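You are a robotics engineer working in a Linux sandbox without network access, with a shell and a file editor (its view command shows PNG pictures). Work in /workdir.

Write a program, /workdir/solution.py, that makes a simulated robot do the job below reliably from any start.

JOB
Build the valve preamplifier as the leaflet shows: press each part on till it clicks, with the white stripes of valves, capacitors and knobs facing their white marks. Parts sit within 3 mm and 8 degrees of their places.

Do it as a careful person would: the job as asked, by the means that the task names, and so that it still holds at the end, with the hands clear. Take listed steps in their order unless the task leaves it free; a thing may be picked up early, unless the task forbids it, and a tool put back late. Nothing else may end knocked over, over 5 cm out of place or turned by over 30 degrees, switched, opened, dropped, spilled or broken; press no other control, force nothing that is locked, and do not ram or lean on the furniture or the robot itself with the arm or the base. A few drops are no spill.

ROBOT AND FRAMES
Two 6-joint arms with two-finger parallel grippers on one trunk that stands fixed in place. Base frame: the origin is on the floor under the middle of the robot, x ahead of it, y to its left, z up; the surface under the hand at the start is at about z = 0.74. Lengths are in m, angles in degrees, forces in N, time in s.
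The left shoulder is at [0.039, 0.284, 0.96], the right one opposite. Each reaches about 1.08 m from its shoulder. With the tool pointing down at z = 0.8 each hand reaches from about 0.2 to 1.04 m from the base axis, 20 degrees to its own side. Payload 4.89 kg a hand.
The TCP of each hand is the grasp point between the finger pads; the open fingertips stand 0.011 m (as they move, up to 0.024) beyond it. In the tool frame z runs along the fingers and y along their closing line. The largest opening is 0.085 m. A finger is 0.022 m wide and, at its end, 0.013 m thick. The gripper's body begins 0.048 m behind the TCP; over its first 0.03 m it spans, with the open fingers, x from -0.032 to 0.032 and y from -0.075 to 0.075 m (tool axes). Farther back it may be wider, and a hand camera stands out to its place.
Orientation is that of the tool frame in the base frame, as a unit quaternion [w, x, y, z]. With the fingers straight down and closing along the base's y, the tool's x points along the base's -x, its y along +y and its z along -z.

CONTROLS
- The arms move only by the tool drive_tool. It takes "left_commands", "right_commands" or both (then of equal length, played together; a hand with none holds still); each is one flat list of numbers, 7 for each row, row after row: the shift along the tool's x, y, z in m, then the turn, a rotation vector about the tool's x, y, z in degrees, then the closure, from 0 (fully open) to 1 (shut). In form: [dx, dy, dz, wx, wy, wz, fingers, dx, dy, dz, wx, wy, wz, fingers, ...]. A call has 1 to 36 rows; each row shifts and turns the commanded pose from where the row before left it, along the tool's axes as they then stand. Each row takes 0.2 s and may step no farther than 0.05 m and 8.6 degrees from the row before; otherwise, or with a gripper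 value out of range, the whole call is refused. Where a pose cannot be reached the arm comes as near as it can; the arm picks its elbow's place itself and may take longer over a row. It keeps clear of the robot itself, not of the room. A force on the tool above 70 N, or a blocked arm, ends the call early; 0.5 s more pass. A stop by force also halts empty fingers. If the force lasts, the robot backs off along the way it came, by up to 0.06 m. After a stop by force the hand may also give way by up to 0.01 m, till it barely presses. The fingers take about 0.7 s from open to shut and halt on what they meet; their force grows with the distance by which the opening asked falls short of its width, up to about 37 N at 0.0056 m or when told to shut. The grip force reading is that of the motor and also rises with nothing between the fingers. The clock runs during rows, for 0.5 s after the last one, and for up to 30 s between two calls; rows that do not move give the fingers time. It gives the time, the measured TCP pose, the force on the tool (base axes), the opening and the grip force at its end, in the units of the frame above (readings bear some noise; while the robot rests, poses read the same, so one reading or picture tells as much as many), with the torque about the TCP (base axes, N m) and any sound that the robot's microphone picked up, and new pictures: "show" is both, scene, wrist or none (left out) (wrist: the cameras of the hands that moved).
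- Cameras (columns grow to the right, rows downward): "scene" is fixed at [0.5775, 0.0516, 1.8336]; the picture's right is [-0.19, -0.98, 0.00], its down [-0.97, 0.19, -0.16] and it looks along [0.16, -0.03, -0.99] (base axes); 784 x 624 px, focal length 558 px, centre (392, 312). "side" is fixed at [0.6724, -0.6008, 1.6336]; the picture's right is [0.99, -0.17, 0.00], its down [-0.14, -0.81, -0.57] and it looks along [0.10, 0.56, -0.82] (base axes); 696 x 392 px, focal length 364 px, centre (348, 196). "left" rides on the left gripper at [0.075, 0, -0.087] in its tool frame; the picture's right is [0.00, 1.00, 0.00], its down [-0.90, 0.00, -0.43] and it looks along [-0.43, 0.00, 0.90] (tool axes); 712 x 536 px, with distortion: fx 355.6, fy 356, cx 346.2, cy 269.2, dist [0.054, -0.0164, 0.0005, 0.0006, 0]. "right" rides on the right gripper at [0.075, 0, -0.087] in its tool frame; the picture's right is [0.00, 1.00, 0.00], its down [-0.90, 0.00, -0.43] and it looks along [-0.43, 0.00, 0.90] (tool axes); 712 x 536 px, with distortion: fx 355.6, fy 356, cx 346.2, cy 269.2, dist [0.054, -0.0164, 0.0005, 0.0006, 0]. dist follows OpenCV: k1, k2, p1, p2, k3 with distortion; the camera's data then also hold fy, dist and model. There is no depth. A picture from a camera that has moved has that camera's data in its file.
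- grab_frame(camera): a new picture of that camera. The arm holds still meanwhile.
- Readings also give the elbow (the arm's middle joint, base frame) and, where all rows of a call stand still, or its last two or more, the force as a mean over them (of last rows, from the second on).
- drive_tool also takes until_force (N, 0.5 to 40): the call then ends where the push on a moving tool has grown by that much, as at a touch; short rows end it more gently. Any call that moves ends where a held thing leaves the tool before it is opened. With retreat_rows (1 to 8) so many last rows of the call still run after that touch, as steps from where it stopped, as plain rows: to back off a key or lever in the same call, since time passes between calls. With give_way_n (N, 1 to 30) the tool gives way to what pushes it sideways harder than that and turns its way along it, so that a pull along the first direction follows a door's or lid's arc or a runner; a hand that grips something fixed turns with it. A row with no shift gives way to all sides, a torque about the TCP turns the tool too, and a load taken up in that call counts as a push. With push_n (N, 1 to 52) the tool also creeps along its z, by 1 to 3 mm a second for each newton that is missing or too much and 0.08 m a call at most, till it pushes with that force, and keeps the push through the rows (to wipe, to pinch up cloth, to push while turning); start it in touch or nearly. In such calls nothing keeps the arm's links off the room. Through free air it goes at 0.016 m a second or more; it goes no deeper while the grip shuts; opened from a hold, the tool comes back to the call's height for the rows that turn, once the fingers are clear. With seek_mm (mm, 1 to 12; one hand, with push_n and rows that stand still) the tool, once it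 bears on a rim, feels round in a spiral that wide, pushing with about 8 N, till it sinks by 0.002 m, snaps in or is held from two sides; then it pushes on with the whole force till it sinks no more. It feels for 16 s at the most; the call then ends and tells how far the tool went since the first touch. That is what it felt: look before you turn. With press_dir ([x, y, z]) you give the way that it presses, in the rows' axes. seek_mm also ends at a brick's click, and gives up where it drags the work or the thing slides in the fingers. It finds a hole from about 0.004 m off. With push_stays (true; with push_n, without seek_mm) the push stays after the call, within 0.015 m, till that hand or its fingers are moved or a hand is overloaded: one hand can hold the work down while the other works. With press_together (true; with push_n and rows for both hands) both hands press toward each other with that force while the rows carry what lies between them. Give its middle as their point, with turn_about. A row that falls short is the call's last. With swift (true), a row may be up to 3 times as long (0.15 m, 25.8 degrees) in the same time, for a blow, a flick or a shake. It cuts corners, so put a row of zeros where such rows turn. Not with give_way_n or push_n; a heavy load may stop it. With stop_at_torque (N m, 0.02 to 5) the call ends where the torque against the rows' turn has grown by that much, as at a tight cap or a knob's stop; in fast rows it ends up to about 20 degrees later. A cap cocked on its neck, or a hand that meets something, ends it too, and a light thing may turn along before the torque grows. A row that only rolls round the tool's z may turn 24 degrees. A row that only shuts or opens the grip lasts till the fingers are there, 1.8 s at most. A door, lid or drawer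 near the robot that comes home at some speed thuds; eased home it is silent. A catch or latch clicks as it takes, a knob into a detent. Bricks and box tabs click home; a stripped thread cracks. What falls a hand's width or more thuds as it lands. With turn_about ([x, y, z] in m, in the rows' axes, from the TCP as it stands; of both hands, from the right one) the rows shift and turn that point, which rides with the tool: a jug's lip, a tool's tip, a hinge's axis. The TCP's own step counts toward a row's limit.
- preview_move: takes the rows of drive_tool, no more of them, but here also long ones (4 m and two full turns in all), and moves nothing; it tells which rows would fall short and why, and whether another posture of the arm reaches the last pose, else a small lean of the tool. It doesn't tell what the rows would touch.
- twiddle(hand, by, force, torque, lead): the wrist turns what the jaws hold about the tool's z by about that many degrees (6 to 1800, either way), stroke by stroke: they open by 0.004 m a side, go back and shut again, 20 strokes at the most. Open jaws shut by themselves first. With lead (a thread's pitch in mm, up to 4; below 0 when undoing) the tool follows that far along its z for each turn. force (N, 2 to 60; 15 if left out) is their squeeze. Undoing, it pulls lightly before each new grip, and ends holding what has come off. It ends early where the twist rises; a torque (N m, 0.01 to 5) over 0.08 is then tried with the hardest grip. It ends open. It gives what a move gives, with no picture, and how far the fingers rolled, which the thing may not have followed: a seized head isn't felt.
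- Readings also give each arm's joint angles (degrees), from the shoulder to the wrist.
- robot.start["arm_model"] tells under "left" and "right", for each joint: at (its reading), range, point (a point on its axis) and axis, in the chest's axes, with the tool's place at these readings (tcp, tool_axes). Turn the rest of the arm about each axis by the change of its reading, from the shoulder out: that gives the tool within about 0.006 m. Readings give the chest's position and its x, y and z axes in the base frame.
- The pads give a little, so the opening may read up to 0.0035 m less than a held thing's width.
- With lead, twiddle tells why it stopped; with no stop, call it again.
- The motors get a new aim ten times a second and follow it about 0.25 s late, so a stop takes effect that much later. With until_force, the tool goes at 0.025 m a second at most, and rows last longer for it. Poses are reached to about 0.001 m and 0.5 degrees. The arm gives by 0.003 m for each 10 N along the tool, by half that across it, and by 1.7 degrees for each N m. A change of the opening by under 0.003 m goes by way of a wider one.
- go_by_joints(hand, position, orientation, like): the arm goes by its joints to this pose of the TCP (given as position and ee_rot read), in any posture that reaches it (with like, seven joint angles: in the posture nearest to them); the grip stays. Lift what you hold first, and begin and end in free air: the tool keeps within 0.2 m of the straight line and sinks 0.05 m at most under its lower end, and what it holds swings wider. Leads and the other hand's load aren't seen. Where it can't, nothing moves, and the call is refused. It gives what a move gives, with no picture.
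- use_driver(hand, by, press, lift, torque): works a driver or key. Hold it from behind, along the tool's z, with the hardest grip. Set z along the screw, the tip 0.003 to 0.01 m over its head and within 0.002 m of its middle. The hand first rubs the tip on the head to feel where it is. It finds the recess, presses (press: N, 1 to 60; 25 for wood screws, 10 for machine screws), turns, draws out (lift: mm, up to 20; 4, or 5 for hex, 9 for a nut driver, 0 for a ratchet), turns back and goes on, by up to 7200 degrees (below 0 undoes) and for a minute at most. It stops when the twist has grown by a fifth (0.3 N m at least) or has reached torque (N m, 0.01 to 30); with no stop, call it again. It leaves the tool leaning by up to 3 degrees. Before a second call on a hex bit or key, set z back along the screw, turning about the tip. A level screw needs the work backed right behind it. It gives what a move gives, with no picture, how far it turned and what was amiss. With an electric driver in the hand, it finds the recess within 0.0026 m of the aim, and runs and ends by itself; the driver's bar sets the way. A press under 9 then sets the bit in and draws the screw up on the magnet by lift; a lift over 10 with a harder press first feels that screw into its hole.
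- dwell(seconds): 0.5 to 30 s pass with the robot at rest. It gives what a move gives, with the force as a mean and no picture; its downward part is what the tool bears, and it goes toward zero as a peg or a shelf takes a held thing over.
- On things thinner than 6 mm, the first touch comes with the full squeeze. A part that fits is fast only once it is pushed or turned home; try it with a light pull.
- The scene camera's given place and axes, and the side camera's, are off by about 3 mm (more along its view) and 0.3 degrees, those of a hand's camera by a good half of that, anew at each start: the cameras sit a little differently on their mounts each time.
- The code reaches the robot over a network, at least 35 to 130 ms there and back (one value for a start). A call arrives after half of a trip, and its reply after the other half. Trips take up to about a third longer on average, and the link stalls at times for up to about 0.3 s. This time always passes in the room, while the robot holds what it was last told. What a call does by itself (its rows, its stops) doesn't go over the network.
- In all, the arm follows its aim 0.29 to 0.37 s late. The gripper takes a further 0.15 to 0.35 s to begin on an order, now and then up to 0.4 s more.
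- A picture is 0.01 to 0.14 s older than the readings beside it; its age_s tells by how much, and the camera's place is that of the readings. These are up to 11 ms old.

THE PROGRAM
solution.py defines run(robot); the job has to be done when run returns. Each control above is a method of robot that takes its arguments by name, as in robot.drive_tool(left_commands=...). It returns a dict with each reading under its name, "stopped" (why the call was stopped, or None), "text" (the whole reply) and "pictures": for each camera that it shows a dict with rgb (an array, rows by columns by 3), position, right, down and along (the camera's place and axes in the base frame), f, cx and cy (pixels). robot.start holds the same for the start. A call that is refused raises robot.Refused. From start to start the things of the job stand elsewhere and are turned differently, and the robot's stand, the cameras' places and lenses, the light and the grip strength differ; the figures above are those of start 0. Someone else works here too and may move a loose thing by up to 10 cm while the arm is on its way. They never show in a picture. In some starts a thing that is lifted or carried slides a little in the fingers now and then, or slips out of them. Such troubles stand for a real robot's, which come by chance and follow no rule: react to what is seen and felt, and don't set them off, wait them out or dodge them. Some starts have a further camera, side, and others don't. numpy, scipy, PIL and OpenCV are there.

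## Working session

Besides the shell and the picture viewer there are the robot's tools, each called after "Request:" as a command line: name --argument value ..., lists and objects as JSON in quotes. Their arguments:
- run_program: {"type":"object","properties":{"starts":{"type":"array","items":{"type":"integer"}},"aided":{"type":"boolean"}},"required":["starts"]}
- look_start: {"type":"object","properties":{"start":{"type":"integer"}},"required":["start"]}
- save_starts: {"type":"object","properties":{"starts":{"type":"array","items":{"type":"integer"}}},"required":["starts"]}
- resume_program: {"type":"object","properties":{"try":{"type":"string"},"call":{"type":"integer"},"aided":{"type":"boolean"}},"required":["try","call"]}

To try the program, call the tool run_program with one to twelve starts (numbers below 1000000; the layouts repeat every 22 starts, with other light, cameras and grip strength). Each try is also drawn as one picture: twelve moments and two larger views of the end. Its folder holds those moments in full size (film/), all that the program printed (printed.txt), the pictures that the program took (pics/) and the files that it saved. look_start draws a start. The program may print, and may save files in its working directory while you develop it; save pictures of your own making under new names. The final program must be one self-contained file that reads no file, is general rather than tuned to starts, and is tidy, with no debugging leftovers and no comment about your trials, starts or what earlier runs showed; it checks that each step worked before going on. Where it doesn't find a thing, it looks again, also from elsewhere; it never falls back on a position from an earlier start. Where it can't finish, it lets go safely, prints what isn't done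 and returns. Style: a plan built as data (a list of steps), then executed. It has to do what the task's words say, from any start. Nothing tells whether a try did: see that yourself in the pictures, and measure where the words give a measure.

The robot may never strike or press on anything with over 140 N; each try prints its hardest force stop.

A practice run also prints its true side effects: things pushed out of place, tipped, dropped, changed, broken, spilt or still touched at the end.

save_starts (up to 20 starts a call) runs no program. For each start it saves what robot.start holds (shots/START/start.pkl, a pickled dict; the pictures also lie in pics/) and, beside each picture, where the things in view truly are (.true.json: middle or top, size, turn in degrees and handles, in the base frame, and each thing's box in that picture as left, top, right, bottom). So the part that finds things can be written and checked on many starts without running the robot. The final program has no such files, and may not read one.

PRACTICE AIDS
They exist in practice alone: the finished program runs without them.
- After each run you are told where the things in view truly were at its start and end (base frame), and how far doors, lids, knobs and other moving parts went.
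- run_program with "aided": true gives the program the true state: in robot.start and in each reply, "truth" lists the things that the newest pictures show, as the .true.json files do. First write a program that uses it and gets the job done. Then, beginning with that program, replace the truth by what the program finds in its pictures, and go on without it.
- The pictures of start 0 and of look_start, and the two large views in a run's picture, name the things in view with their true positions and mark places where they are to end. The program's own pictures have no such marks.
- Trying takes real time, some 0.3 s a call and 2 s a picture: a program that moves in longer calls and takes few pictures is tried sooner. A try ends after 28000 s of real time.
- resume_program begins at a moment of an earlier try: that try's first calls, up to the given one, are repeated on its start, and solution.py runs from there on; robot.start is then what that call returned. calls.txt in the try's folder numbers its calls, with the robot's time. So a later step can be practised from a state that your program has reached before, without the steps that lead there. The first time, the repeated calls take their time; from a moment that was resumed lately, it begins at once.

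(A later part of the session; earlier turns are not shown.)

View /workdir/v/m0.png

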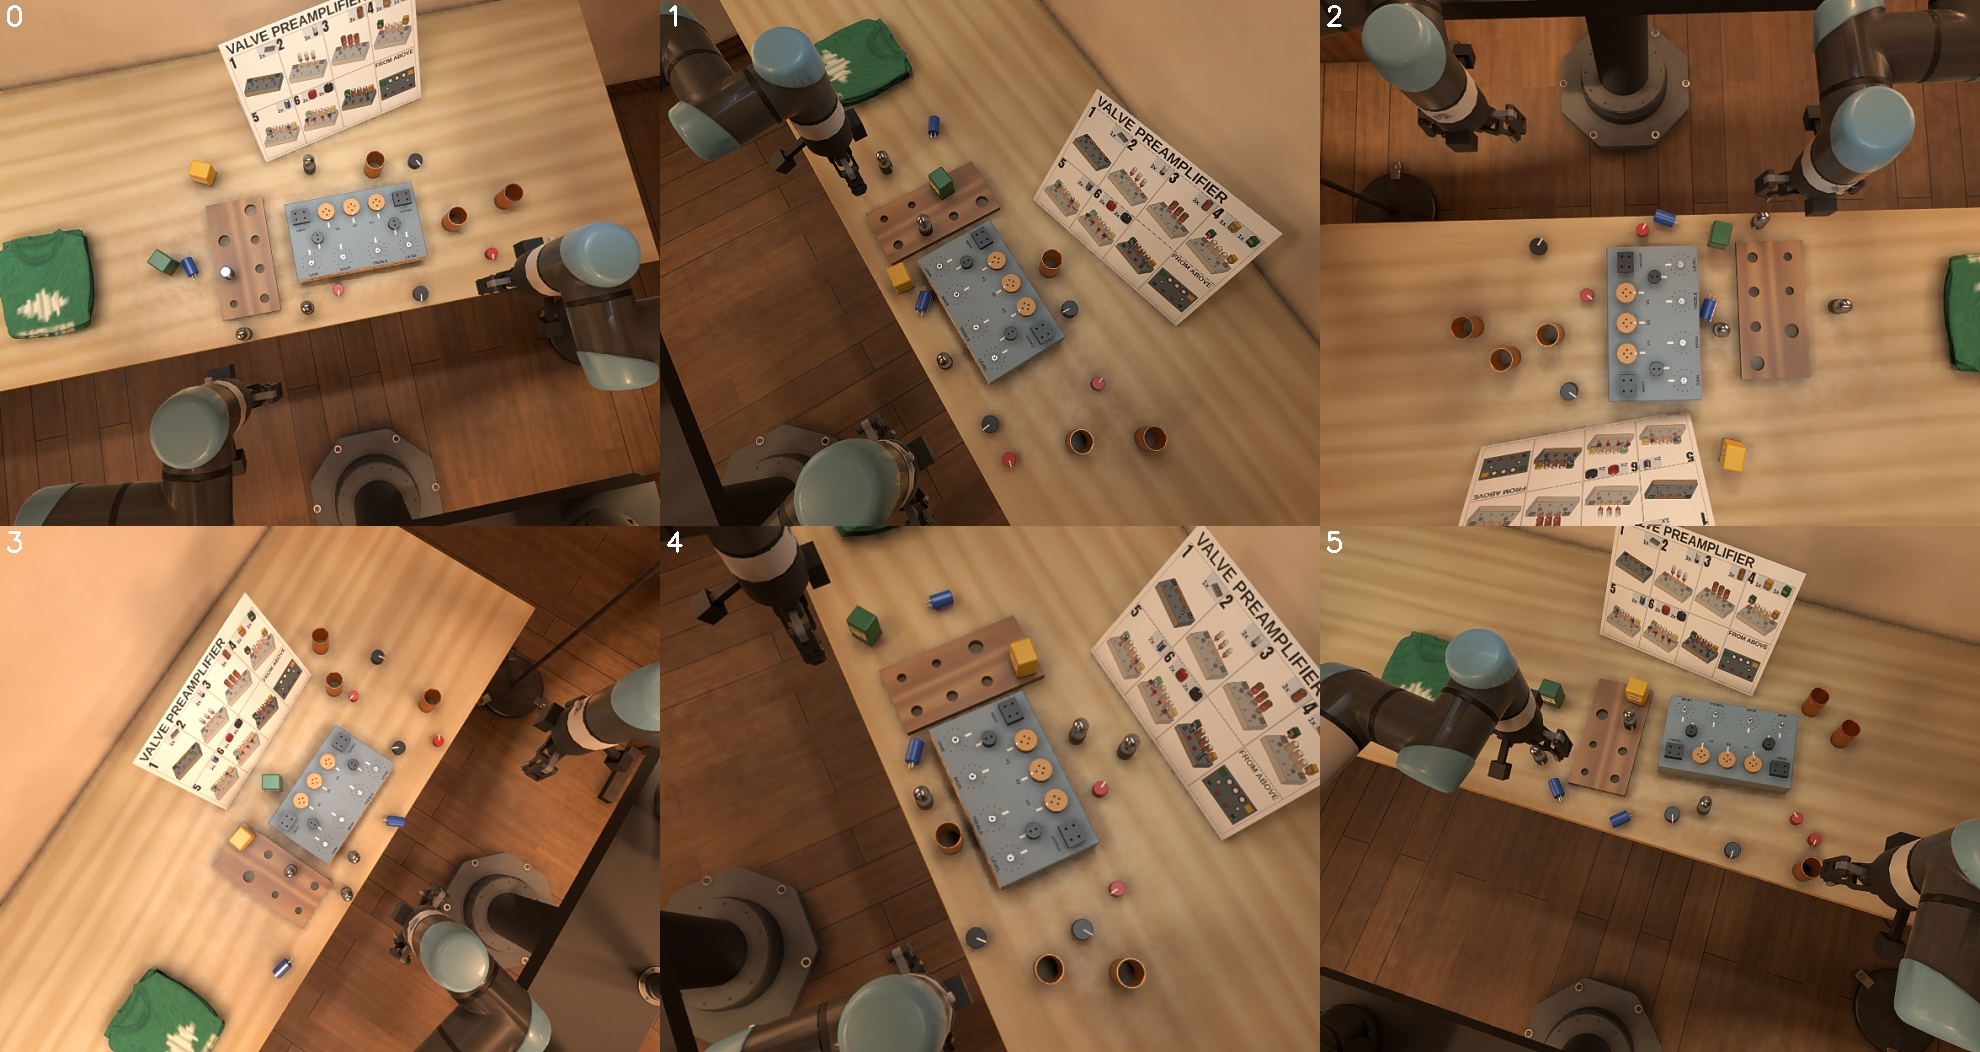

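View /workdir/v/m6.png

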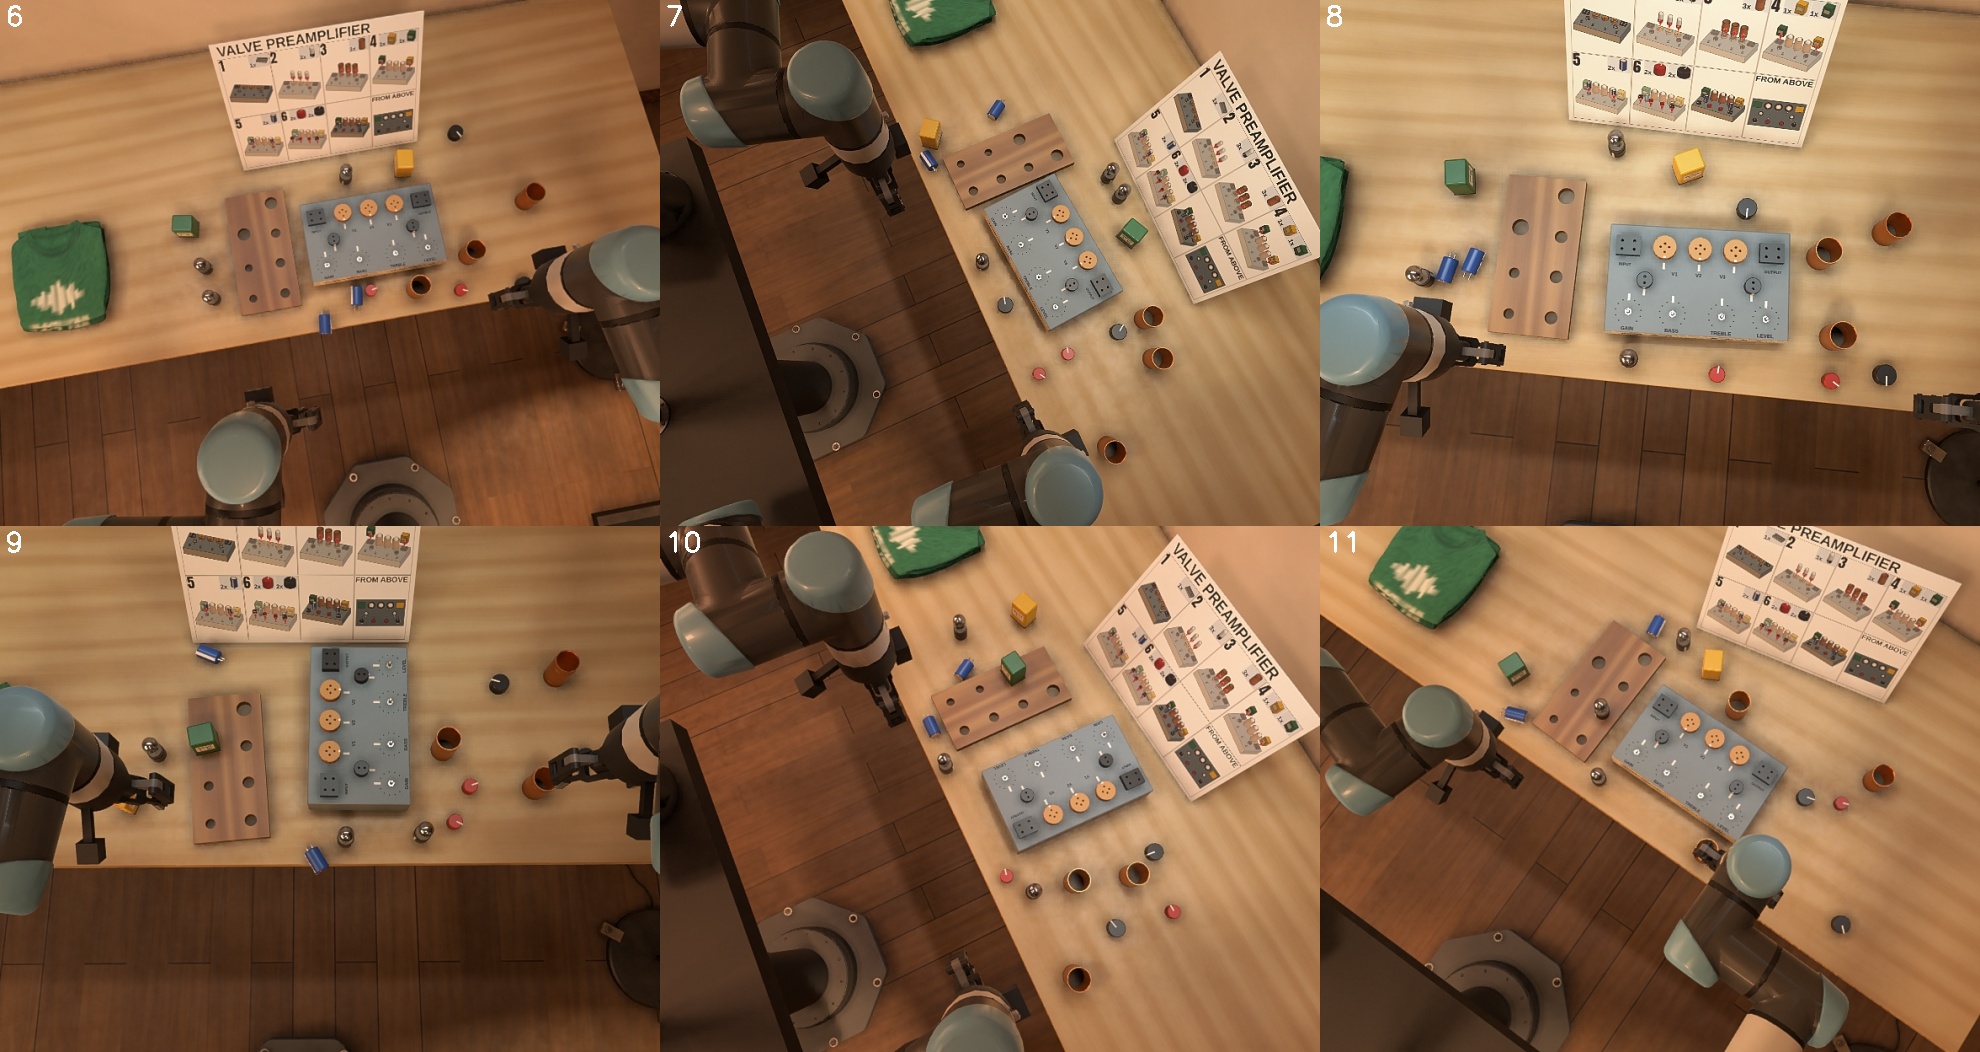

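View /workdir/v/m12.png

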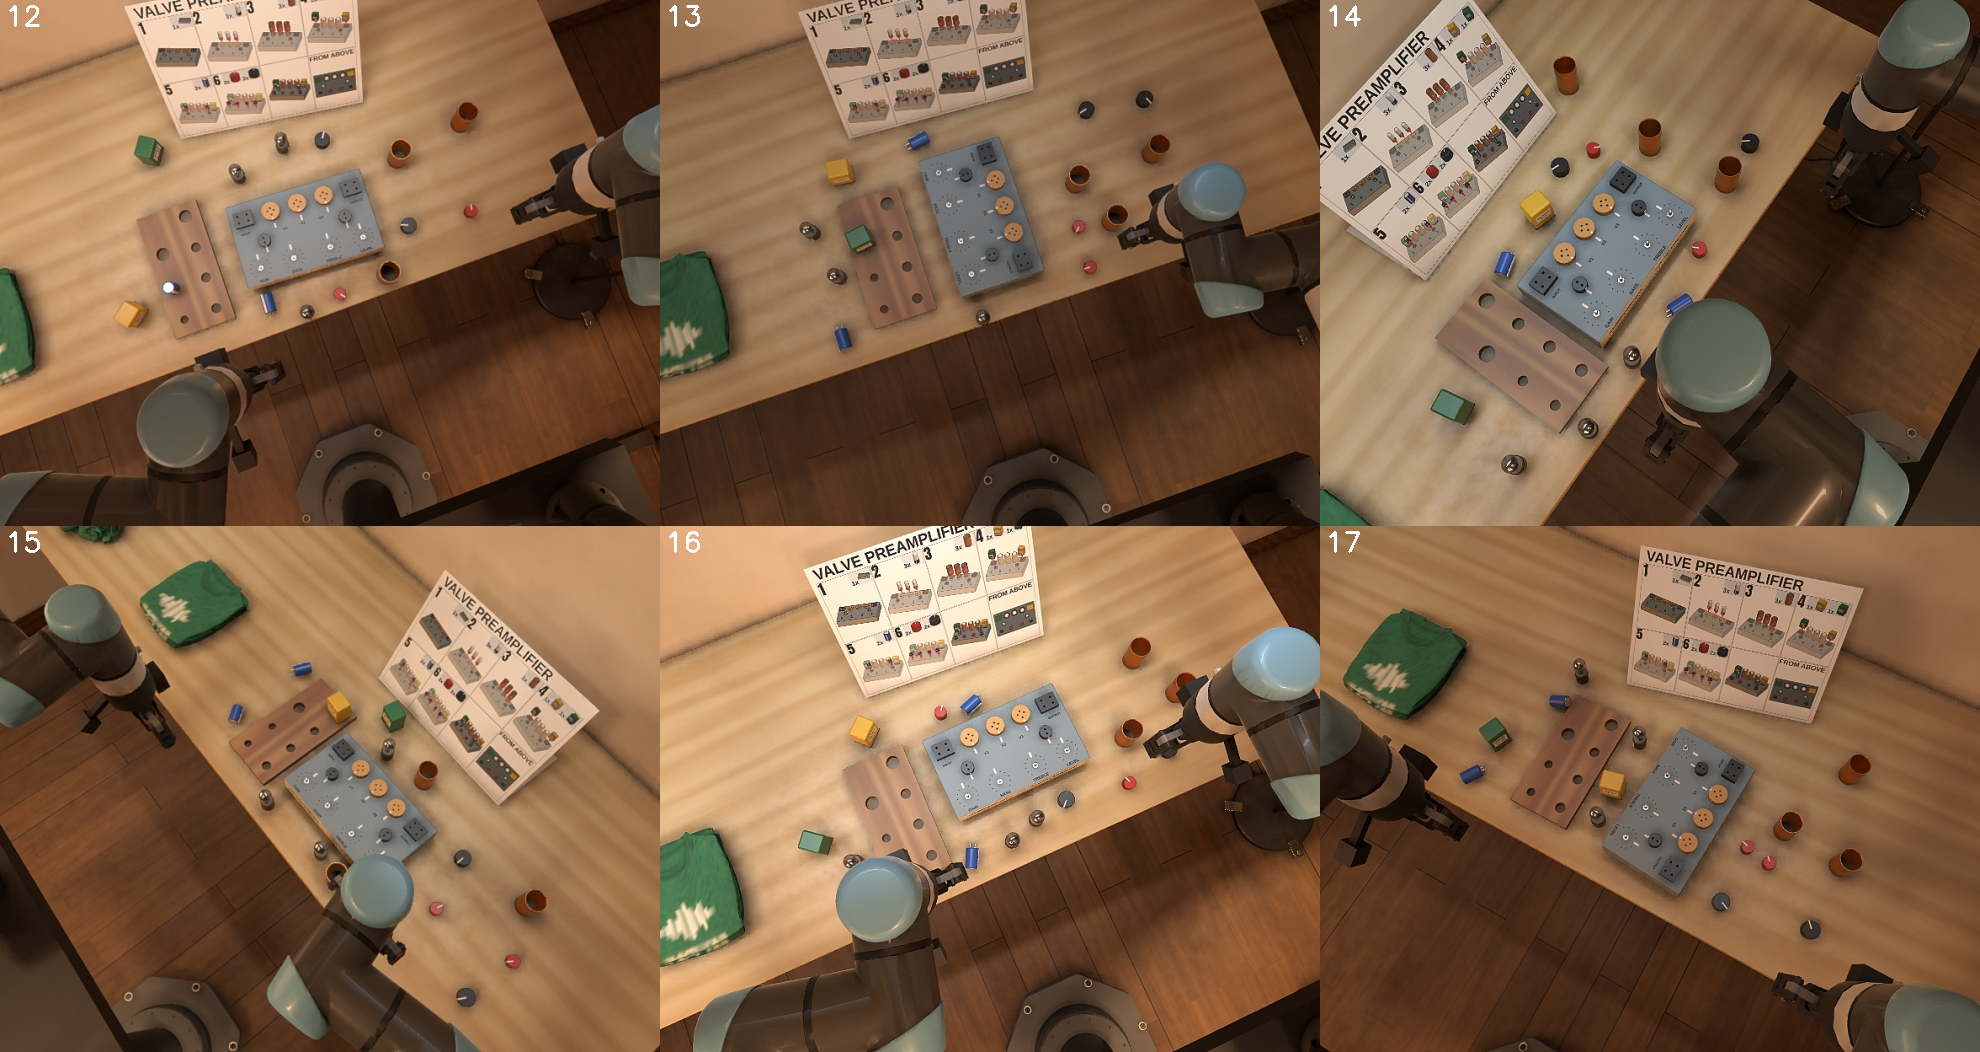

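View /workdir/v/m18.png

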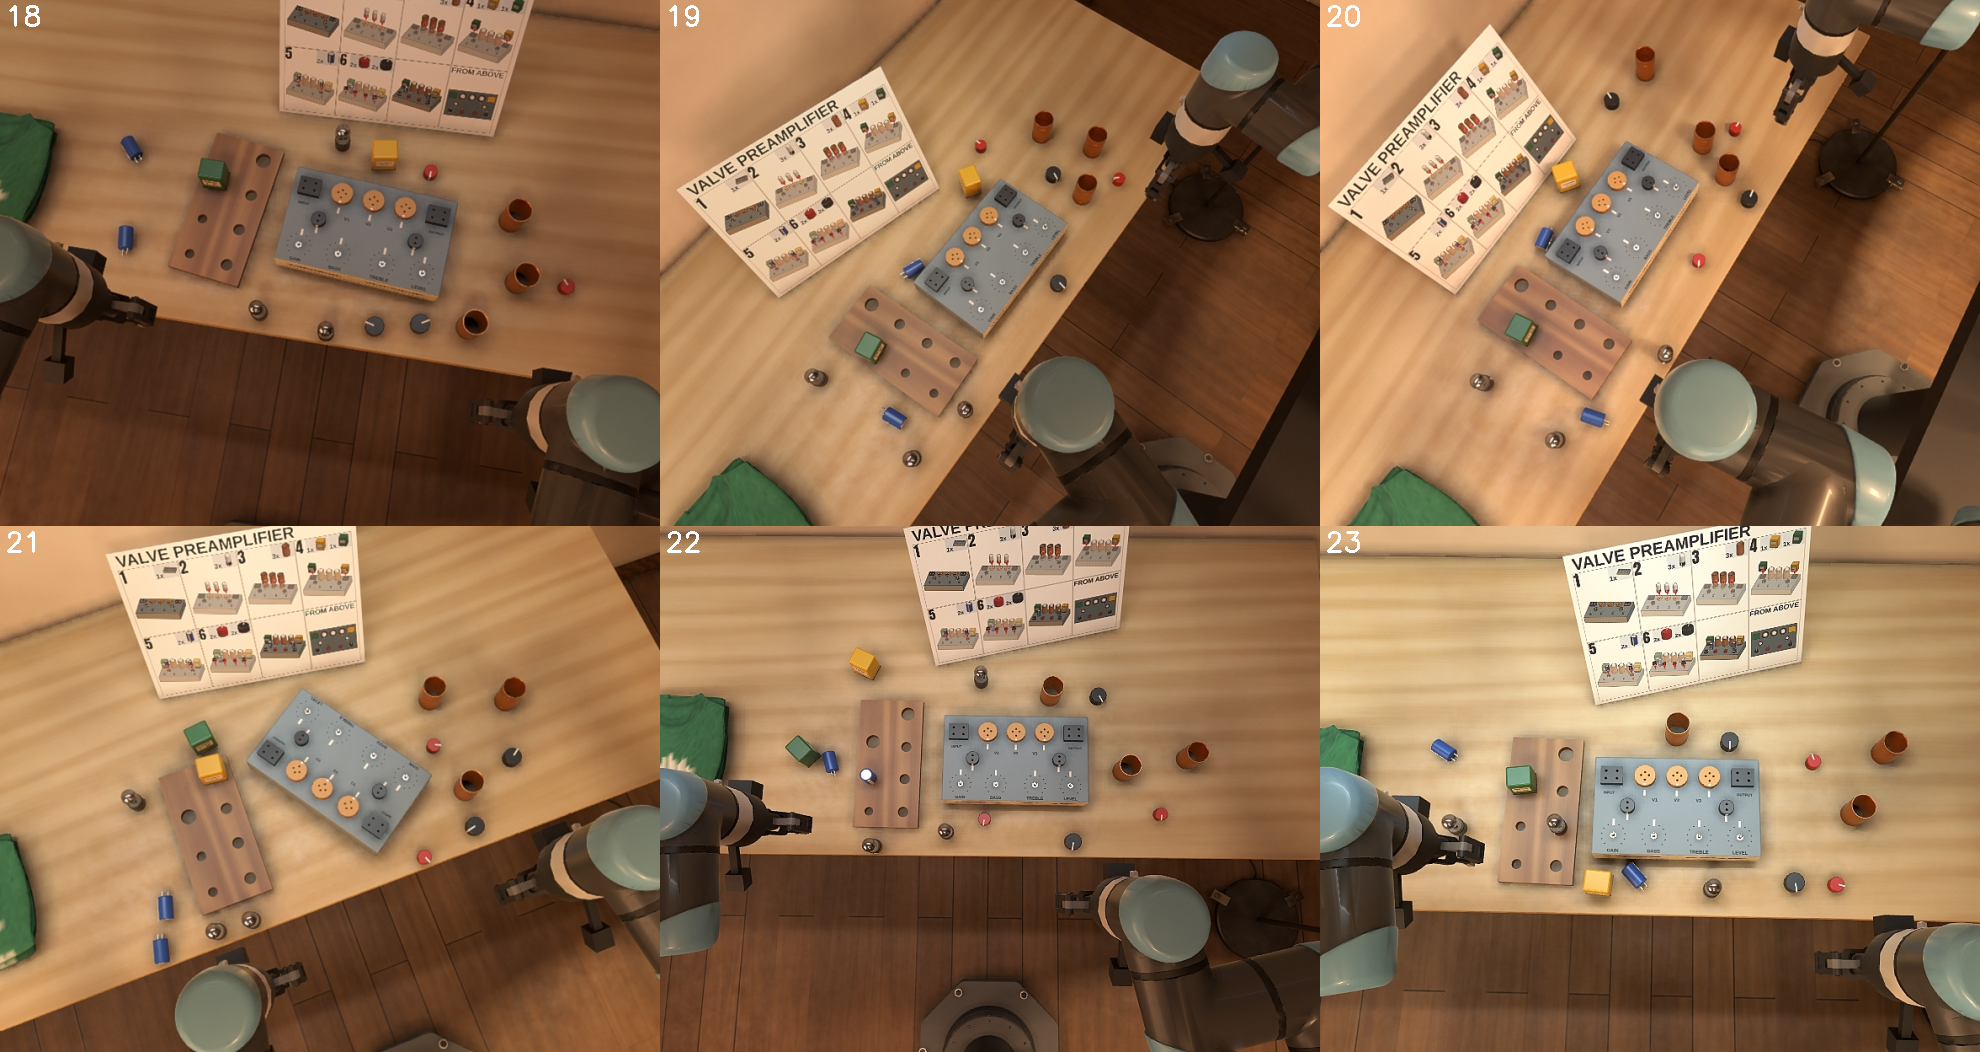

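```bash
cd /workdir; cat > t2.py <<'E'
import json,numpy as np
for s in range(23):
    T={}
    for c in ['scene','side','left','right']:
        for t in json.load(open(f'shots/{s}/pics/000_{c}.true.json'))['things']:
            T[(t['name'],tuple(t['centre']))]=t
    o=[]
    for t in sorted(T.values(),key=lambda t:t['name']):
        n={'preamp chassis':'CH','valve':'V','valve shield':'S','transformer':'T','capacitor':'C','large knob':'K','small knob':'k','valve board':'B'}.get(t['name'],t['name'])
        c=t['centre']
        o.append(f"{n}({c[0]:.2f},{c[1]:.2f}"+(f",y{t['yaw']:.0f}" if n in('CH','B') else '')+(f",z{t['foot_top_z'][0]}" if t['foot_top_z'][0]!=0.74 and not t['tilt'] else '')+(f",t{t['tilt']}" if t['tilt'] else '')+')')
    print(s,len(T),' '.join(o))
E
python3 t2.py
```

```text
0 16 C(0.80,0.34,t90) C(0.77,0.25,z0.745) K(0.96,-0.23) K(0.64,-0.17) CH(0.81,-0.05,y-90) k(0.69,0.01) k(0.70,-0.36) T(0.82,0.39) T(1.02,0.27) V(0.66,0.09) V(0.63,0.24) V(0.99,0.02) B(0.81,0.22,y-91) S(0.96,-0.13) S(0.82,-0.42) S(0.79,-0.28)
1 16 C(0.91,0.51,t90) C(0.67,0.14,t90) K(0.67,-0.14) K(0.94,-0.03) CH(0.80,0.07,y-90) k(0.67,-0.22) k(0.90,-0.19) T(0.84,0.35,z0.745) T(0.66,0.21) V(0.76,0.47) V(0.76,0.28,z0.745) V(0.66,0.01) B(0.80,0.32,y-92) S(0.80,-0.26) S(0.92,-0.33) S(0.95,0.07)
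2 16 C(0.62,0.11,t90) C(0.80,0.19,t90) K(0.96,-0.09) K(0.67,-0.15) CH(0.83,0.08,y180) k(0.64,0.06) k(0.77,-0.06) T(0.66,0.22) T(1.09,0.22) V(0.81,0.45) V(0.85,0.21) V(0.63,0.30) B(0.81,0.32,y-90) S(0.83,-0.29) S(0.85,-0.12) S(0.89,-0.21)
3 16 C(0.63,0.00,t90) C(0.67,0.45,t90) K(0.90,-0.34) K(0.72,-0.17) CH(0.80,0.03,y-91) k(0.64,-0.24) k(0.89,-0.22) T(0.94,0.09) T(0.92,0.24,z0.745) V(0.67,0.13) V(0.78,0.25,z0.745) V(0.64,0.22) B(0.82,0.28,y-91) S(0.72,-0.31) S(0.95,-0.21) S(1.04,-0.29)
4 16 C(0.67,0.06,t90) C(0.83,0.33,t90) K(0.80,-0.34) K(0.64,-0.28) CH(0.80,-0.07,y-90) k(0.94,-0.14) k(0.89,-0.30) T(0.68,0.32) T(0.92,0.13,z0.745) V(0.65,-0.03) V(1.01,-0.09) V(0.95,-0.03) B(0.81,0.17,y-90) S(0.83,-0.42) S(0.72,-0.37) S(0.66,-0.11)
5 16 C(0.66,0.22,t90) C(0.64,0.06,t90) K(0.69,-0.05) K(0.65,-0.20) CH(0.88,-0.13,y97) k(0.76,-0.32) k(0.72,-0.37) T(0.88,0.31) T(0.94,0.11,z0.745) V(0.72,-0.11) V(0.72,0.28) V(0.87,0.11,z0.745) B(0.83,0.14,y-87) S(1.04,-0.30) S(0.98,-0.38) S(0.65,-0.36)
6 15 C(0.68,0.11,t90) C(0.71,0.03,t90) K(0.68,-0.35) K(1.07,-0.28) CH(0.85,-0.03,y-90) k(0.73,-0.01) k(0.69,-0.20) T(0.94,0.38) T(1.00,-0.13) V(1.00,0.00) V(0.77,0.34) V(0.84,0.35) S(0.71,-0.11) S(0.77,-0.24) S(0.87,-0.40)
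7 16 C(0.64,0.29,t90) C(0.84,0.35,t90) K(0.86,-0.24) K(0.66,-0.09) CH(0.80,-0.02,y-86) k(0.67,-0.25) k(0.74,-0.23) T(0.98,-0.06) T(0.67,0.34) V(1.00,0.09) V(0.65,0.02) V(1.00,0.03) B(0.81,0.22,y-90) S(0.73,-0.44) S(0.91,-0.32) S(0.93,-0.24)
8 16 C(0.77,0.27,t90) C(0.78,0.23,t90) K(0.67,-0.48) K(0.93,-0.23) CH(0.79,-0.16,y-88) k(0.65,-0.39) k(0.64,-0.20) T(0.93,0.27) T(0.98,-0.12) V(0.65,-0.05) V(1.01,0.00) V(0.75,0.30) B(0.81,0.12,y-90) S(0.72,-0.39) S(0.91,-0.48) S(0.85,-0.36)
9 16 C(0.62,-0.05,t91) C(1.01,0.15,t90) K(0.95,-0.40) K(0.80,-0.55) CH(0.86,-0.13,y-1) k(0.75,-0.33) k(0.68,-0.30) T(0.83,0.15,z0.745) T(0.73,0.28) V(0.65,-0.11) V(0.81,0.24) V(0.66,-0.24) B(0.79,0.11,y-85) S(0.75,-0.45) S(0.97,-0.51) S(0.82,-0.29)
10 16 C(0.65,0.33,t90) C(0.77,0.41,t90) K(0.94,-0.12) K(0.80,-0.21) CH(0.84,0.08,y179) k(0.65,-0.03) k(0.92,-0.23) T(0.85,0.36,z0.745) T(0.94,0.47) V(0.69,-0.08) V(0.64,0.23) V(0.79,0.49) B(0.81,0.32,y-90) S(0.77,-0.10) S(0.88,-0.14) S(0.69,-0.26)
11 16 C(0.67,0.24,t90) C(0.99,0.11,t90) K(0.86,-0.34) K(0.69,-0.54) CH(0.80,-0.13,y-90) k(0.90,-0.41) k(0.69,-0.34) T(0.74,0.29) T(0.98,-0.04) V(0.66,0.02) V(0.77,0.09,z0.745) V(0.99,0.04) B(0.81,0.13,y-92) S(0.97,-0.44) S(0.94,-0.13) S(0.66,-0.24)
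12 16 C(0.67,0.03,t90) C(0.78,0.21,z0.745) K(0.73,-0.32) K(0.98,-0.21) CH(0.80,-0.10,y-93) k(0.64,-0.12) k(0.71,-0.46) T(1.08,0.16) T(0.75,0.30) V(0.99,-0.12) V(0.63,-0.05) V(0.96,-0.01) B(0.81,0.17,y-90) S(0.88,-0.35) S(0.65,-0.24) S(0.91,-0.52)
13 15 C(0.68,0.25,t90) C(1.03,-0.02,t90) K(0.96,-0.52) K(0.98,-0.39) CH(0.82,-0.10,y180) k(0.65,-0.28) k(0.74,-0.29) T(0.85,0.16,z0.745) T(1.01,0.15) V(0.91,0.25) V(0.80,0.22) V(0.62,-0.03) S(0.73,-0.36) S(0.83,-0.32) S(0.84,-0.50)
14 15 C(0.64,0.05,t90) C(0.94,0.16,t90) K(0.71,-0.31) K(0.98,-0.05) CH(0.79,0.04,y-89) k(0.67,-0.07) k(0.95,-0.12) T(0.83,0.40) T(0.95,0.05) V(0.64,0.17) V(0.70,0.42) V(0.63,0.30) S(1.09,-0.22) S(0.87,-0.20) S(0.70,-0.22)
15 16 C(0.92,0.44,t90) C(0.73,0.44,t90) K(0.90,-0.15) K(0.72,-0.35) CH(0.80,0.07,y-90) k(0.83,-0.37) k(0.79,-0.19) T(1.00,0.19) T(0.92,0.28,z0.745) V(0.67,0.04) V(0.65,0.21) V(0.94,0.13) B(0.81,0.32,y-90) S(0.67,-0.02) S(0.94,-0.31) S(0.96,0.03)
16 16 C(0.67,0.06,t90) C(0.97,-0.07,t90) K(0.71,-0.41) K(0.70,-0.17) CH(0.84,-0.09,y-89) k(0.98,-0.00) k(0.68,-0.30) T(0.82,0.34) T(1.00,0.16) V(0.75,0.28) V(0.66,-0.03) V(0.68,-0.09) B(0.81,0.17,y-90) S(0.77,-0.34) S(0.81,-0.49) S(0.92,-0.44)
17 16 C(0.73,0.39,t90) C(0.96,0.32,t67) K(0.77,-0.37) K(0.74,-0.19) CH(0.86,-0.04,y176) k(0.85,-0.24) k(0.86,-0.19) T(0.82,0.38) T(0.84,0.11) V(0.77,0.10) V(0.96,0.11) V(1.04,0.30) B(0.86,0.22,y-90) S(0.93,-0.24) S(1.11,-0.32) S(0.92,-0.37)
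18 16 C(0.96,0.32,t90) C(0.79,0.29,t90) K(0.72,-0.27) K(0.70,-0.19) CH(0.87,-0.15,y-94) k(0.83,-0.52) k(1.01,-0.25) T(0.93,0.15,z0.745) T(1.02,-0.16) V(0.68,-0.10) V(0.69,0.02) V(1.04,-0.08) B(0.88,0.12,y-98) S(0.73,-0.35) S(0.94,-0.41) S(0.82,-0.43)
19 16 C(0.92,-0.01,t90) C(0.76,0.25,t90) K(0.66,-0.17) K(0.81,-0.38) CH(0.80,-0.13,y-90) k(0.99,-0.34) k(0.69,-0.46) T(0.87,0.17,z0.745) T(0.94,-0.24) V(0.92,0.28) V(0.65,0.15) V(0.68,0.28) B(0.83,0.13,y-87) S(0.73,-0.38) S(0.90,-0.45) S(0.78,-0.49)
20 15 C(0.68,0.42,t90) C(0.97,0.17,t90) K(1.03,-0.17) K(0.65,-0.13) CH(0.84,0.06,y-90) k(0.67,0.05) k(0.76,-0.26) T(0.89,0.35,z0.745) T(1.00,0.04) V(0.63,0.25) V(0.89,0.47) V(0.72,0.48) S(0.80,-0.19) S(1.00,-0.28) S(0.72,-0.15)
21 16 C(0.64,0.37,t90) C(0.71,0.34,t90) K(0.65,-0.24) K(0.75,-0.36) CH(0.83,-0.04,y34) k(0.82,-0.23) k(0.63,-0.13) T(0.99,0.18) T(0.92,0.18,z0.745) V(0.63,0.27) V(0.91,0.34) V(0.63,0.20) B(0.81,0.22,y-90) S(0.92,-0.27) S(0.72,-0.26) S(0.86,-0.41)
22 16 C(0.80,0.34,t90) C(0.77,0.25,z0.745) K(0.96,-0.23) K(0.64,-0.17) CH(0.81,-0.05,y-90) k(0.69,0.01) k(0.70,-0.36) T(0.82,0.39) T(1.02,0.27) V(0.66,0.09) V(0.63,0.24) V(0.99,0.02) B(0.81,0.22,y-91) S(0.96,-0.13) S(0.82,-0.42) S(0.79,-0.28)
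```

```bash
cd /workdir; mkdir -p dev; cat > dev/xlib.py <<'E'
import numpy as np, pickle, time
from scipy.spatial.transform import Rotation as Rot
def quat_R(q): return Rot.from_quat([q[1],q[2],q[3],q[0]]).as_matrix()
def Rz(d): return Rot.from_euler('z',d,degrees=True).as_matrix()
def Ry(d): return Rot.from_euler('y',d,degrees=True).as_matrix()
def Rx(d): return Rot.from_euler('x',d,degrees=True).as_matrix()
DOWN=np.diag([-1.,1,-1])
CAM=np.array([0.075,0,-0.087]); ALONG=np.array([-0.4307,0,0.9025])
class X:
    def __init__(s,robot):
        s.r=robot; s.last=robot.start; s.grip={'left':0.,'right':0.}; s.n=0
        for h in s.grip: s.grip[h]=0. if s.last[h+'_width']>0.08 else 1.
    def pose(s,h): return np.array(s.last[h+'_position']),quat_R(s.last[h+'_ee_rot'])
    def rows(s,h,p,R,grip=None,step=0.04,turn=8.,nmin=1):
        p0,R0=s.pose(h)
        if R is None: R=R0
        rv=Rot.from_matrix(R0.T@R).as_rotvec(degrees=True)
        n=max(nmin,int(np.ceil(np.linalg.norm(p-p0)/step)),int(np.ceil(np.linalg.norm(rv)/turn)))
        out=[];Rc=R0
        if grip is not None: s.grip[h]=grip
        for i in range(n):
            out.append(list(Rc.T@(p-p0)/n)+list(rv/n)+[s.grip[h]])
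            Rc=Rc@Rot.from_rotvec(rv/n,degrees=True).as_matrix()
        return out
    def drive(s,h,rows,**k):
        for i in range(0,len(rows),36):
            s.last=s.r.drive_tool(**{h+'_commands':[float(v) for r in rows[i:i+36] for v in r]},**k)
            if s.last['stopped']: print('STOP',s.last['stopped']); break
        return s.last
    def move(s,h,p,R=None,grip=None,step=0.04,turn=8.,nmin=1,**k):
        p=np.array(p,float)
        return s.drive(h,s.rows(h,p,R,grip,step,turn,nmin),**k)
    def still(s,h,n=1,grip=None,**k):
        if grip is not None: s.grip[h]=grip
        return s.drive(h,[[0]*6+[s.grip[h]]]*n,**k)
    def snap(s,c):
        r=s.r.grab_frame(camera=c); return r
    def look(s,h,target,R,dist):
        p=np.array(target)-R@ALONG*dist-R@CAM
        s.move(h,p,R); 
        print('look',np.round(p,4),s.last[h+'_position'],s.last[h+'_joint angles'])
        return s.snap(h)
E
cat > dev/x1.py <<'E'
def run(robot):
    x=X(robot)
    print([k for k in robot.start], dir(robot))
    T=robot.start['truth']; print(T if not isinstance(T,list) else T[:2])
    r=x.look('left',[1.1,-0.03,0.9],DOWN@Ry(-25),0.30)
    print(r['text']); print(r.keys())
    x.look('left',[1.10,0.06,0.83],DOWN@Ry(-25),0.20)
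    x.look('left',[1.10,-0.13,0.83],DOWN@Ry(-25),0.20)
    x.look('left',[1.14,-0.13,0.92],DOWN@Ry(-25),0.20)
    x.look('left',[1.14,0.06,0.92],DOWN@Ry(-25),0.20)
    x.move('left',[0.7,0.1,1.0],DOWN)
    x.look('left',[0.81,-0.05,0.8],DOWN@Ry(25),0.26)
    x.look('left',[0.81,0.02,0.8],DOWN,0.19)
    x.look('left',[0.81,-0.12,0.8],DOWN,0.19)
    x.look('left',[0.66,0.09,0.78],DOWN,0.19)
    x.look('left',[0.80,0.33,0.76],DOWN,0.21)
    x.look('left',[0.80,0.33,0.76],DOWN@Ry(-25),0.21)
    x.look('left',[0.66,0.09,0.78],DOWN@Ry(-35),0.17)
    x.move('left',[0.5,0.3,1.05],DOWN)
    x.look('right',[0.79,-0.28,0.78],DOWN,0.18)
    x.look('right',[0.79,-0.28,0.78],DOWN@Ry(25),0.2)
    x.look('right',[0.79,-0.25,0.79],DOWN@Ry(-35),0.2)
    x.look('right',[0.64,-0.17,0.75],DOWN,0.17)
E
cat dev/xlib.py dev/x1.py > solution.py
```

```text
(no output)
```

Request:
run_program --starts '[0]' --aided true

```text
start 0: the program ran to its end; ended at 36 s after 34 calls; force stops 0; side effects: none; picture: runs/003_start0/film.png
truly, at the start (base frame, m): preamp chassis middle [0.809, -0.052, 0.774], turned -90.0 degrees; valve middle [0.658, 0.089, 0.78], turned 4.0 degrees; valve shield middle [0.959, -0.129, 0.774], turned 29.0 degrees; valve middle [0.627, 0.238, 0.78], turned -76.0 degrees; valve shield middle [0.821, -0.421, 0.774], turned 77.0 degrees; valve middle [0.987, 0.022, 0.78], turned 98.0 degrees; valve shield middle [0.793, -0.284, 0.774], turned -43.0 degrees; transformer middle [0.822, 0.392, 0.774], turned -134.0 degrees; transformer middle [1.016, 0.273, 0.774], turned -116.0 degrees; capacitor middle [0.801, 0.341, 0.754], turned 106.0 degrees; capacitor middle [0.771, 0.254, 0.771], turned -61.0 degrees; large knob middle [0.957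, -0.233, 0.75], turned 116.0 degrees; small knob middle [0.686, 0.012, 0.75], turned 82.0 degrees; small knob middle [0.7, -0.357, 0.75], turned 82.0 degrees; large knob middle [0.641, -0.173, 0.75], turned 81.0 degrees; valve board middle [0.805, 0.217, 0.748], turned -91.0 degrees
truly, at the end (base frame, m): preamp chassis middle [0.809, -0.052, 0.774], turned -90.0 degrees; valve middle [0.658, 0.089, 0.78], turned 4.0 degrees; valve shield middle [0.959, -0.129, 0.774], turned 29.0 degrees; valve middle [0.627, 0.238, 0.78], turned -76.0 degrees; valve shield middle [0.821, -0.421, 0.774], turned 77.0 degrees; valve middle [0.987, 0.022, 0.78], turned 98.0 degrees; valve shield middle [0.793, -0.284, 0.774], turned -43.0 degrees; transformer middle [0.822, 0.392, 0.774], turned -134.0 degrees; transformer middle [1.016, 0.273, 0.774], turned -116.0 degrees; capacitor middle [0.801, 0.341, 0.754], turned 106.0 degrees; capacitor middle [0.771, 0.254, 0.771], turned -61.0 degrees; large knob middle [0.957, -0.233, 0.75], turned 116.0 degrees; small knob middle [0.686, 0.012, 0.75], turned 82.0 degrees; small knob middle [0.7, -0.357, 0.75], turned 82.0 degrees; large knob middle [0.641, -0.173, 0.75], turned 81.0 degrees; valve board middle [0.805, 0.217, 0.748], turned -91.0 degrees
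ist_torque', 'right_width', 'right_grasp_force', 'right_joint angles', 'right_elbow', 'chest position', 'chest axes', 'truth', 'pictures', 'arm_model'] ['Refused', '__class__', '__delattr__', '__dict__', '__dir__', '__doc__', '__eq__', '__firstlineno__', '__format__', '__ge__', '__getattr__', '__getattribute__', '__getstate__', '__gt__', '__hash__', '__init__', '__init_subclass__', '__le__', '__lt__', '__module__', '__ne__', '__new__', '__reduce__', '__reduce_ex__', '__repr__', '__setattr__', '__sizeof__', '__static_attributes__', '__str__', '__subclasshook__', '__weakref__', '_answer', '_n', 'start']
[{'name': 'preamp chassis', 'centre': [0.809, -0.052, 0.774], 'size': [0.3, 0.18, 0.069], 'yaw': -90.0, 'tilt': 0, 'foot_top_z': [0.74, 0.809]}, {'name': 'valve', 'centre': [0.658, 0.089, 0.78], 'size': [0.03, 0.03, 0.081], 'yaw': 4.0, 'tilt': 0, 'foot_top_z': [0.74, 0.821]}]
look [ 0.9732 -0.03    1.0436] [0.9189, 0.0002, 1.0424] [19.8, 70.0, 0.0, 1.3, 92.4, 97.2, 18.6]
taken
dict_keys(['stopped', 'text', 'taken', 'truth', 'pictures'])
look [1.0504 0.06   0.91  ] [0.9309, 0.0069, 1.0293] [19.2, 71.2, 0.0, 1.2, 94.3, 97.1, 17.9]
look [ 1.0504 -0.13    0.91  ] [0.9314, 0.0048, 1.0265] [19.3, 71.5, 0.0, 1.1, 94.6, 97.1, 18.0]
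look [ 1.0904 -0.13    1.    ] [0.9323, 0.0045, 1.0268] [19.3, 71.5, 0.0, 1.1, 94.9, 97.1, 18.0]
look [1.0904 0.06   1.    ] [0.934, 0.0054, 1.0251] [19.2, 71.7, 0.0, 1.1, 95.2, 97.0, 17.8]
look [ 0.8389 -0.05    0.9494] [0.7791, 0.0125, 0.9699] [18.9, 70.0, 0.0, 1.9, 58.2, 85.6, 18.4]
look [0.8032 0.02   0.8845] [0.803, 0.0203, 0.8843] [19.0, 55.0, 0.0, 46.4, 101.4, 89.7, 19.0]
look [ 0.8032 -0.12    0.8845] [0.8018, -0.1086, 0.8833] [27.1, 77.7, 0.0, 1.4, 79.3, 90.2, 27.0]
look [0.6532 0.09   0.8645] [0.6533, 0.0906, 0.8644] [17.6, 33.2, 0.0, 89.1, 122.6, 89.9, 17.6]
look [0.7846 0.33   0.8625] [0.7831, 0.3308, 0.8614] [-3.6, 39.4, 0.0, 78.7, 118.1, 89.9, -3.7]
look [0.7427 0.33   0.8464] [0.7432, 0.3302, 0.848] [-4.3, 31.9, 0.0, 107.0, 163.8, 88.4, -3.7]
look [0.6234 0.09   0.8354] [0.6225, 0.0877, 0.8355] [23.7, 33.3, 0.0, 115.3, 181.1, 103.4, 19.8]
look [ 0.7875 -0.28    0.8554] [0.7874, -0.2791, 0.8555] [0.5, 41.5, 0.0, 76.0, 117.3, 90.0, 0.6]
look [ 0.8194 -0.28    0.8694] [0.8196, -0.2809, 0.8691] [0.4, 63.3, 0.0, 29.7, 68.1, 89.9, 0.4]
look [ 0.7272 -0.25    0.8602] [0.7268, -0.2503, 0.8609] [3.8, 32.3, 0.0, 112.1, 179.5, 92.2, 3.0]
look [ 0.6418 -0.17    0.8164] [0.642, -0.1699, 0.8164] [11.0, 32.2, 0.0, 99.6, 131.9, 90.0, 11.1]
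```

```bash
cd /workdir; ls runs/003_start0 runs/003_start0/pics | head -60; head -20 runs/003_start0/calls.txt | cut -c1-200
```

```text
runs/003_start0:
calls.txt
film
film.png
pics
printed.txt
solution.py

runs/003_start0/pics:
000_left.json
000_left.png
000_right.json
000_right.png
000_scene.json
000_scene.png
000_side.json
000_side.png
002_left.json
002_left.png
004_left.json
004_left.png
007_left.json
007_left.png
009_left.json
009_left.png
011_left.json
011_left.png
015_left.json
015_left.png
017_left.json
017_left.png
019_left.json
019_left.png
022_left.json
022_left.png
024_left.json
024_left.png
026_left.json
026_left.png
029_left.json
029_left.png
032_right.json
032_right.png
035_right.json
035_right.png
037_right.json
037_right.png
039_right.json
039_right.png
1 3.3 s drive_tool
2 3.5 s grab_frame
3 4.6 s drive_tool
4 4.7 s grab_frame
5 5.7 s drive_tool
6 6.0 s grab_frame
7 7.0 s drive_tool
8 7.2 s grab_frame
9 8.2 s drive_tool
10 8.3 s grab_frame
11 10.6 s drive_tool
12 12.2 s drive_tool
13 12.4 s grab_frame
14 14.0 s drive_tool
15 14.1 s grab_frame
16 15.7 s drive_tool
17 15.8 s grab_frame
18 18.2 s drive_tool
19 18.3 s grab_frame
20 20.5 s drive_tool
```

View /workdir/runs/003_start0/pics/011_left.png

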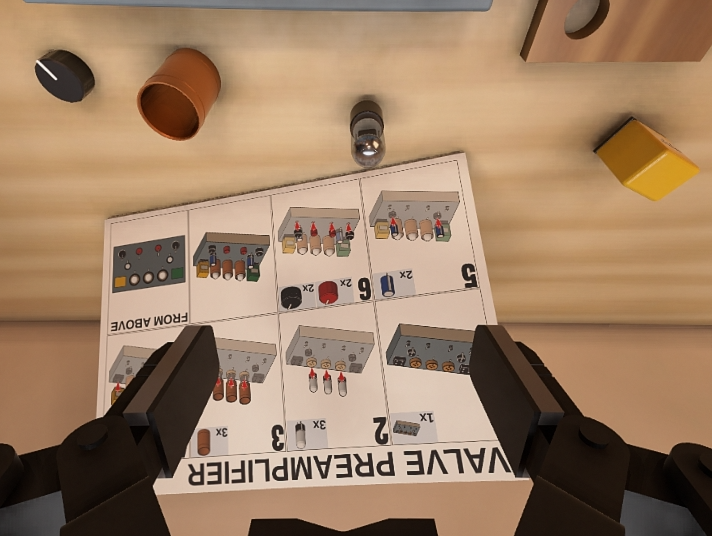

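View /workdir/runs/003_start0/pics/013_left.png

```text
The path /workdir/runs/003_start0/pics/013_left.png does not exist. Please provide a valid path.
```

View /workdir/runs/003_start0/pics/015_left.png

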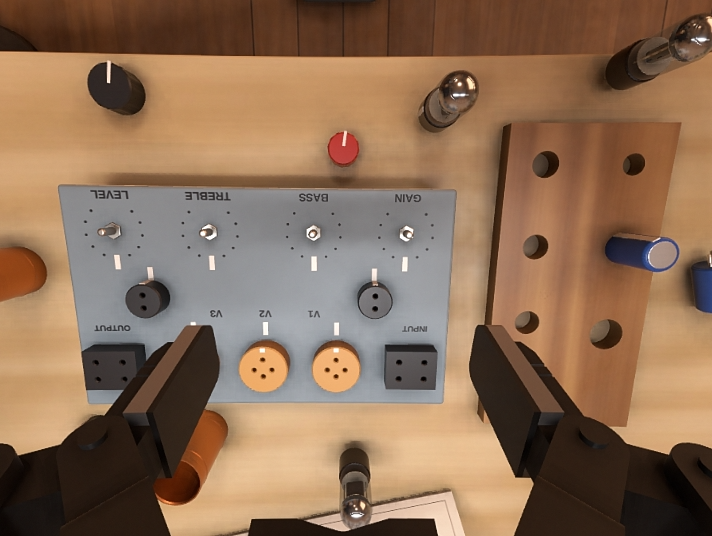

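```bash
cd /workdir; cat > dev/mont.py <<'E'
import sys,cv2,numpy as np
def mont(ims,cols,out,w=None):
    if w: ims=[cv2.resize(i,(w,int(i.shape[0]*w/i.shape[1])),interpolation=cv2.INTER_AREA if w<i.shape[1] else cv2.INTER_CUBIC) for i in ims]
    H=max(i.shape[0] for i in ims);W=max(i.shape[1] for i in ims)
    rows=(len(ims)+cols-1)//cols
    M=np.zeros((rows*H,cols*W,3),np.uint8)
    for k,i in enumerate(ims): M[k//cols*H:k//cols*H+i.shape[0],k%cols*W:k%cols*W+i.shape[1]]=i
    cv2.imwrite(out,M)
if __name__=='__main__':
    import glob
    d=sys.argv[1]; cols=int(sys.argv[2]); w=int(sys.argv[3])
    ims=[]
    for n in sys.argv[4:]:
        f=glob.glob(f'{d}/pics/{n}*.png')[0]
        i=cv2.imread(f); cv2.putText(i,n,(5,22),0,0.8,(255,255,255),2); ims.append(i)
    mont(ims,cols,'/workdir/v/o.png',w or None)
E
python3 dev/mont.py runs/003_start0 2 0 017 022 024 026; cp v/o.png v/o1.png;  python3 dev/mont.py runs/003_start0 2 0 029 032 037 039
python3 - <<'E'
import cv2
i=cv2.imread('shots/8/pics/000_scene.png')[0:180,280:630]
j=cv2.imread('runs/003_start0/pics/011_left.png')[150:500,90:540][::-1,::-1]
cv2.imwrite('v/o2.png',cv2.resize(j,None,fx=3,fy=3,interpolation=cv2.INTER_CUBIC))
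E
```

```text
(no output)
```

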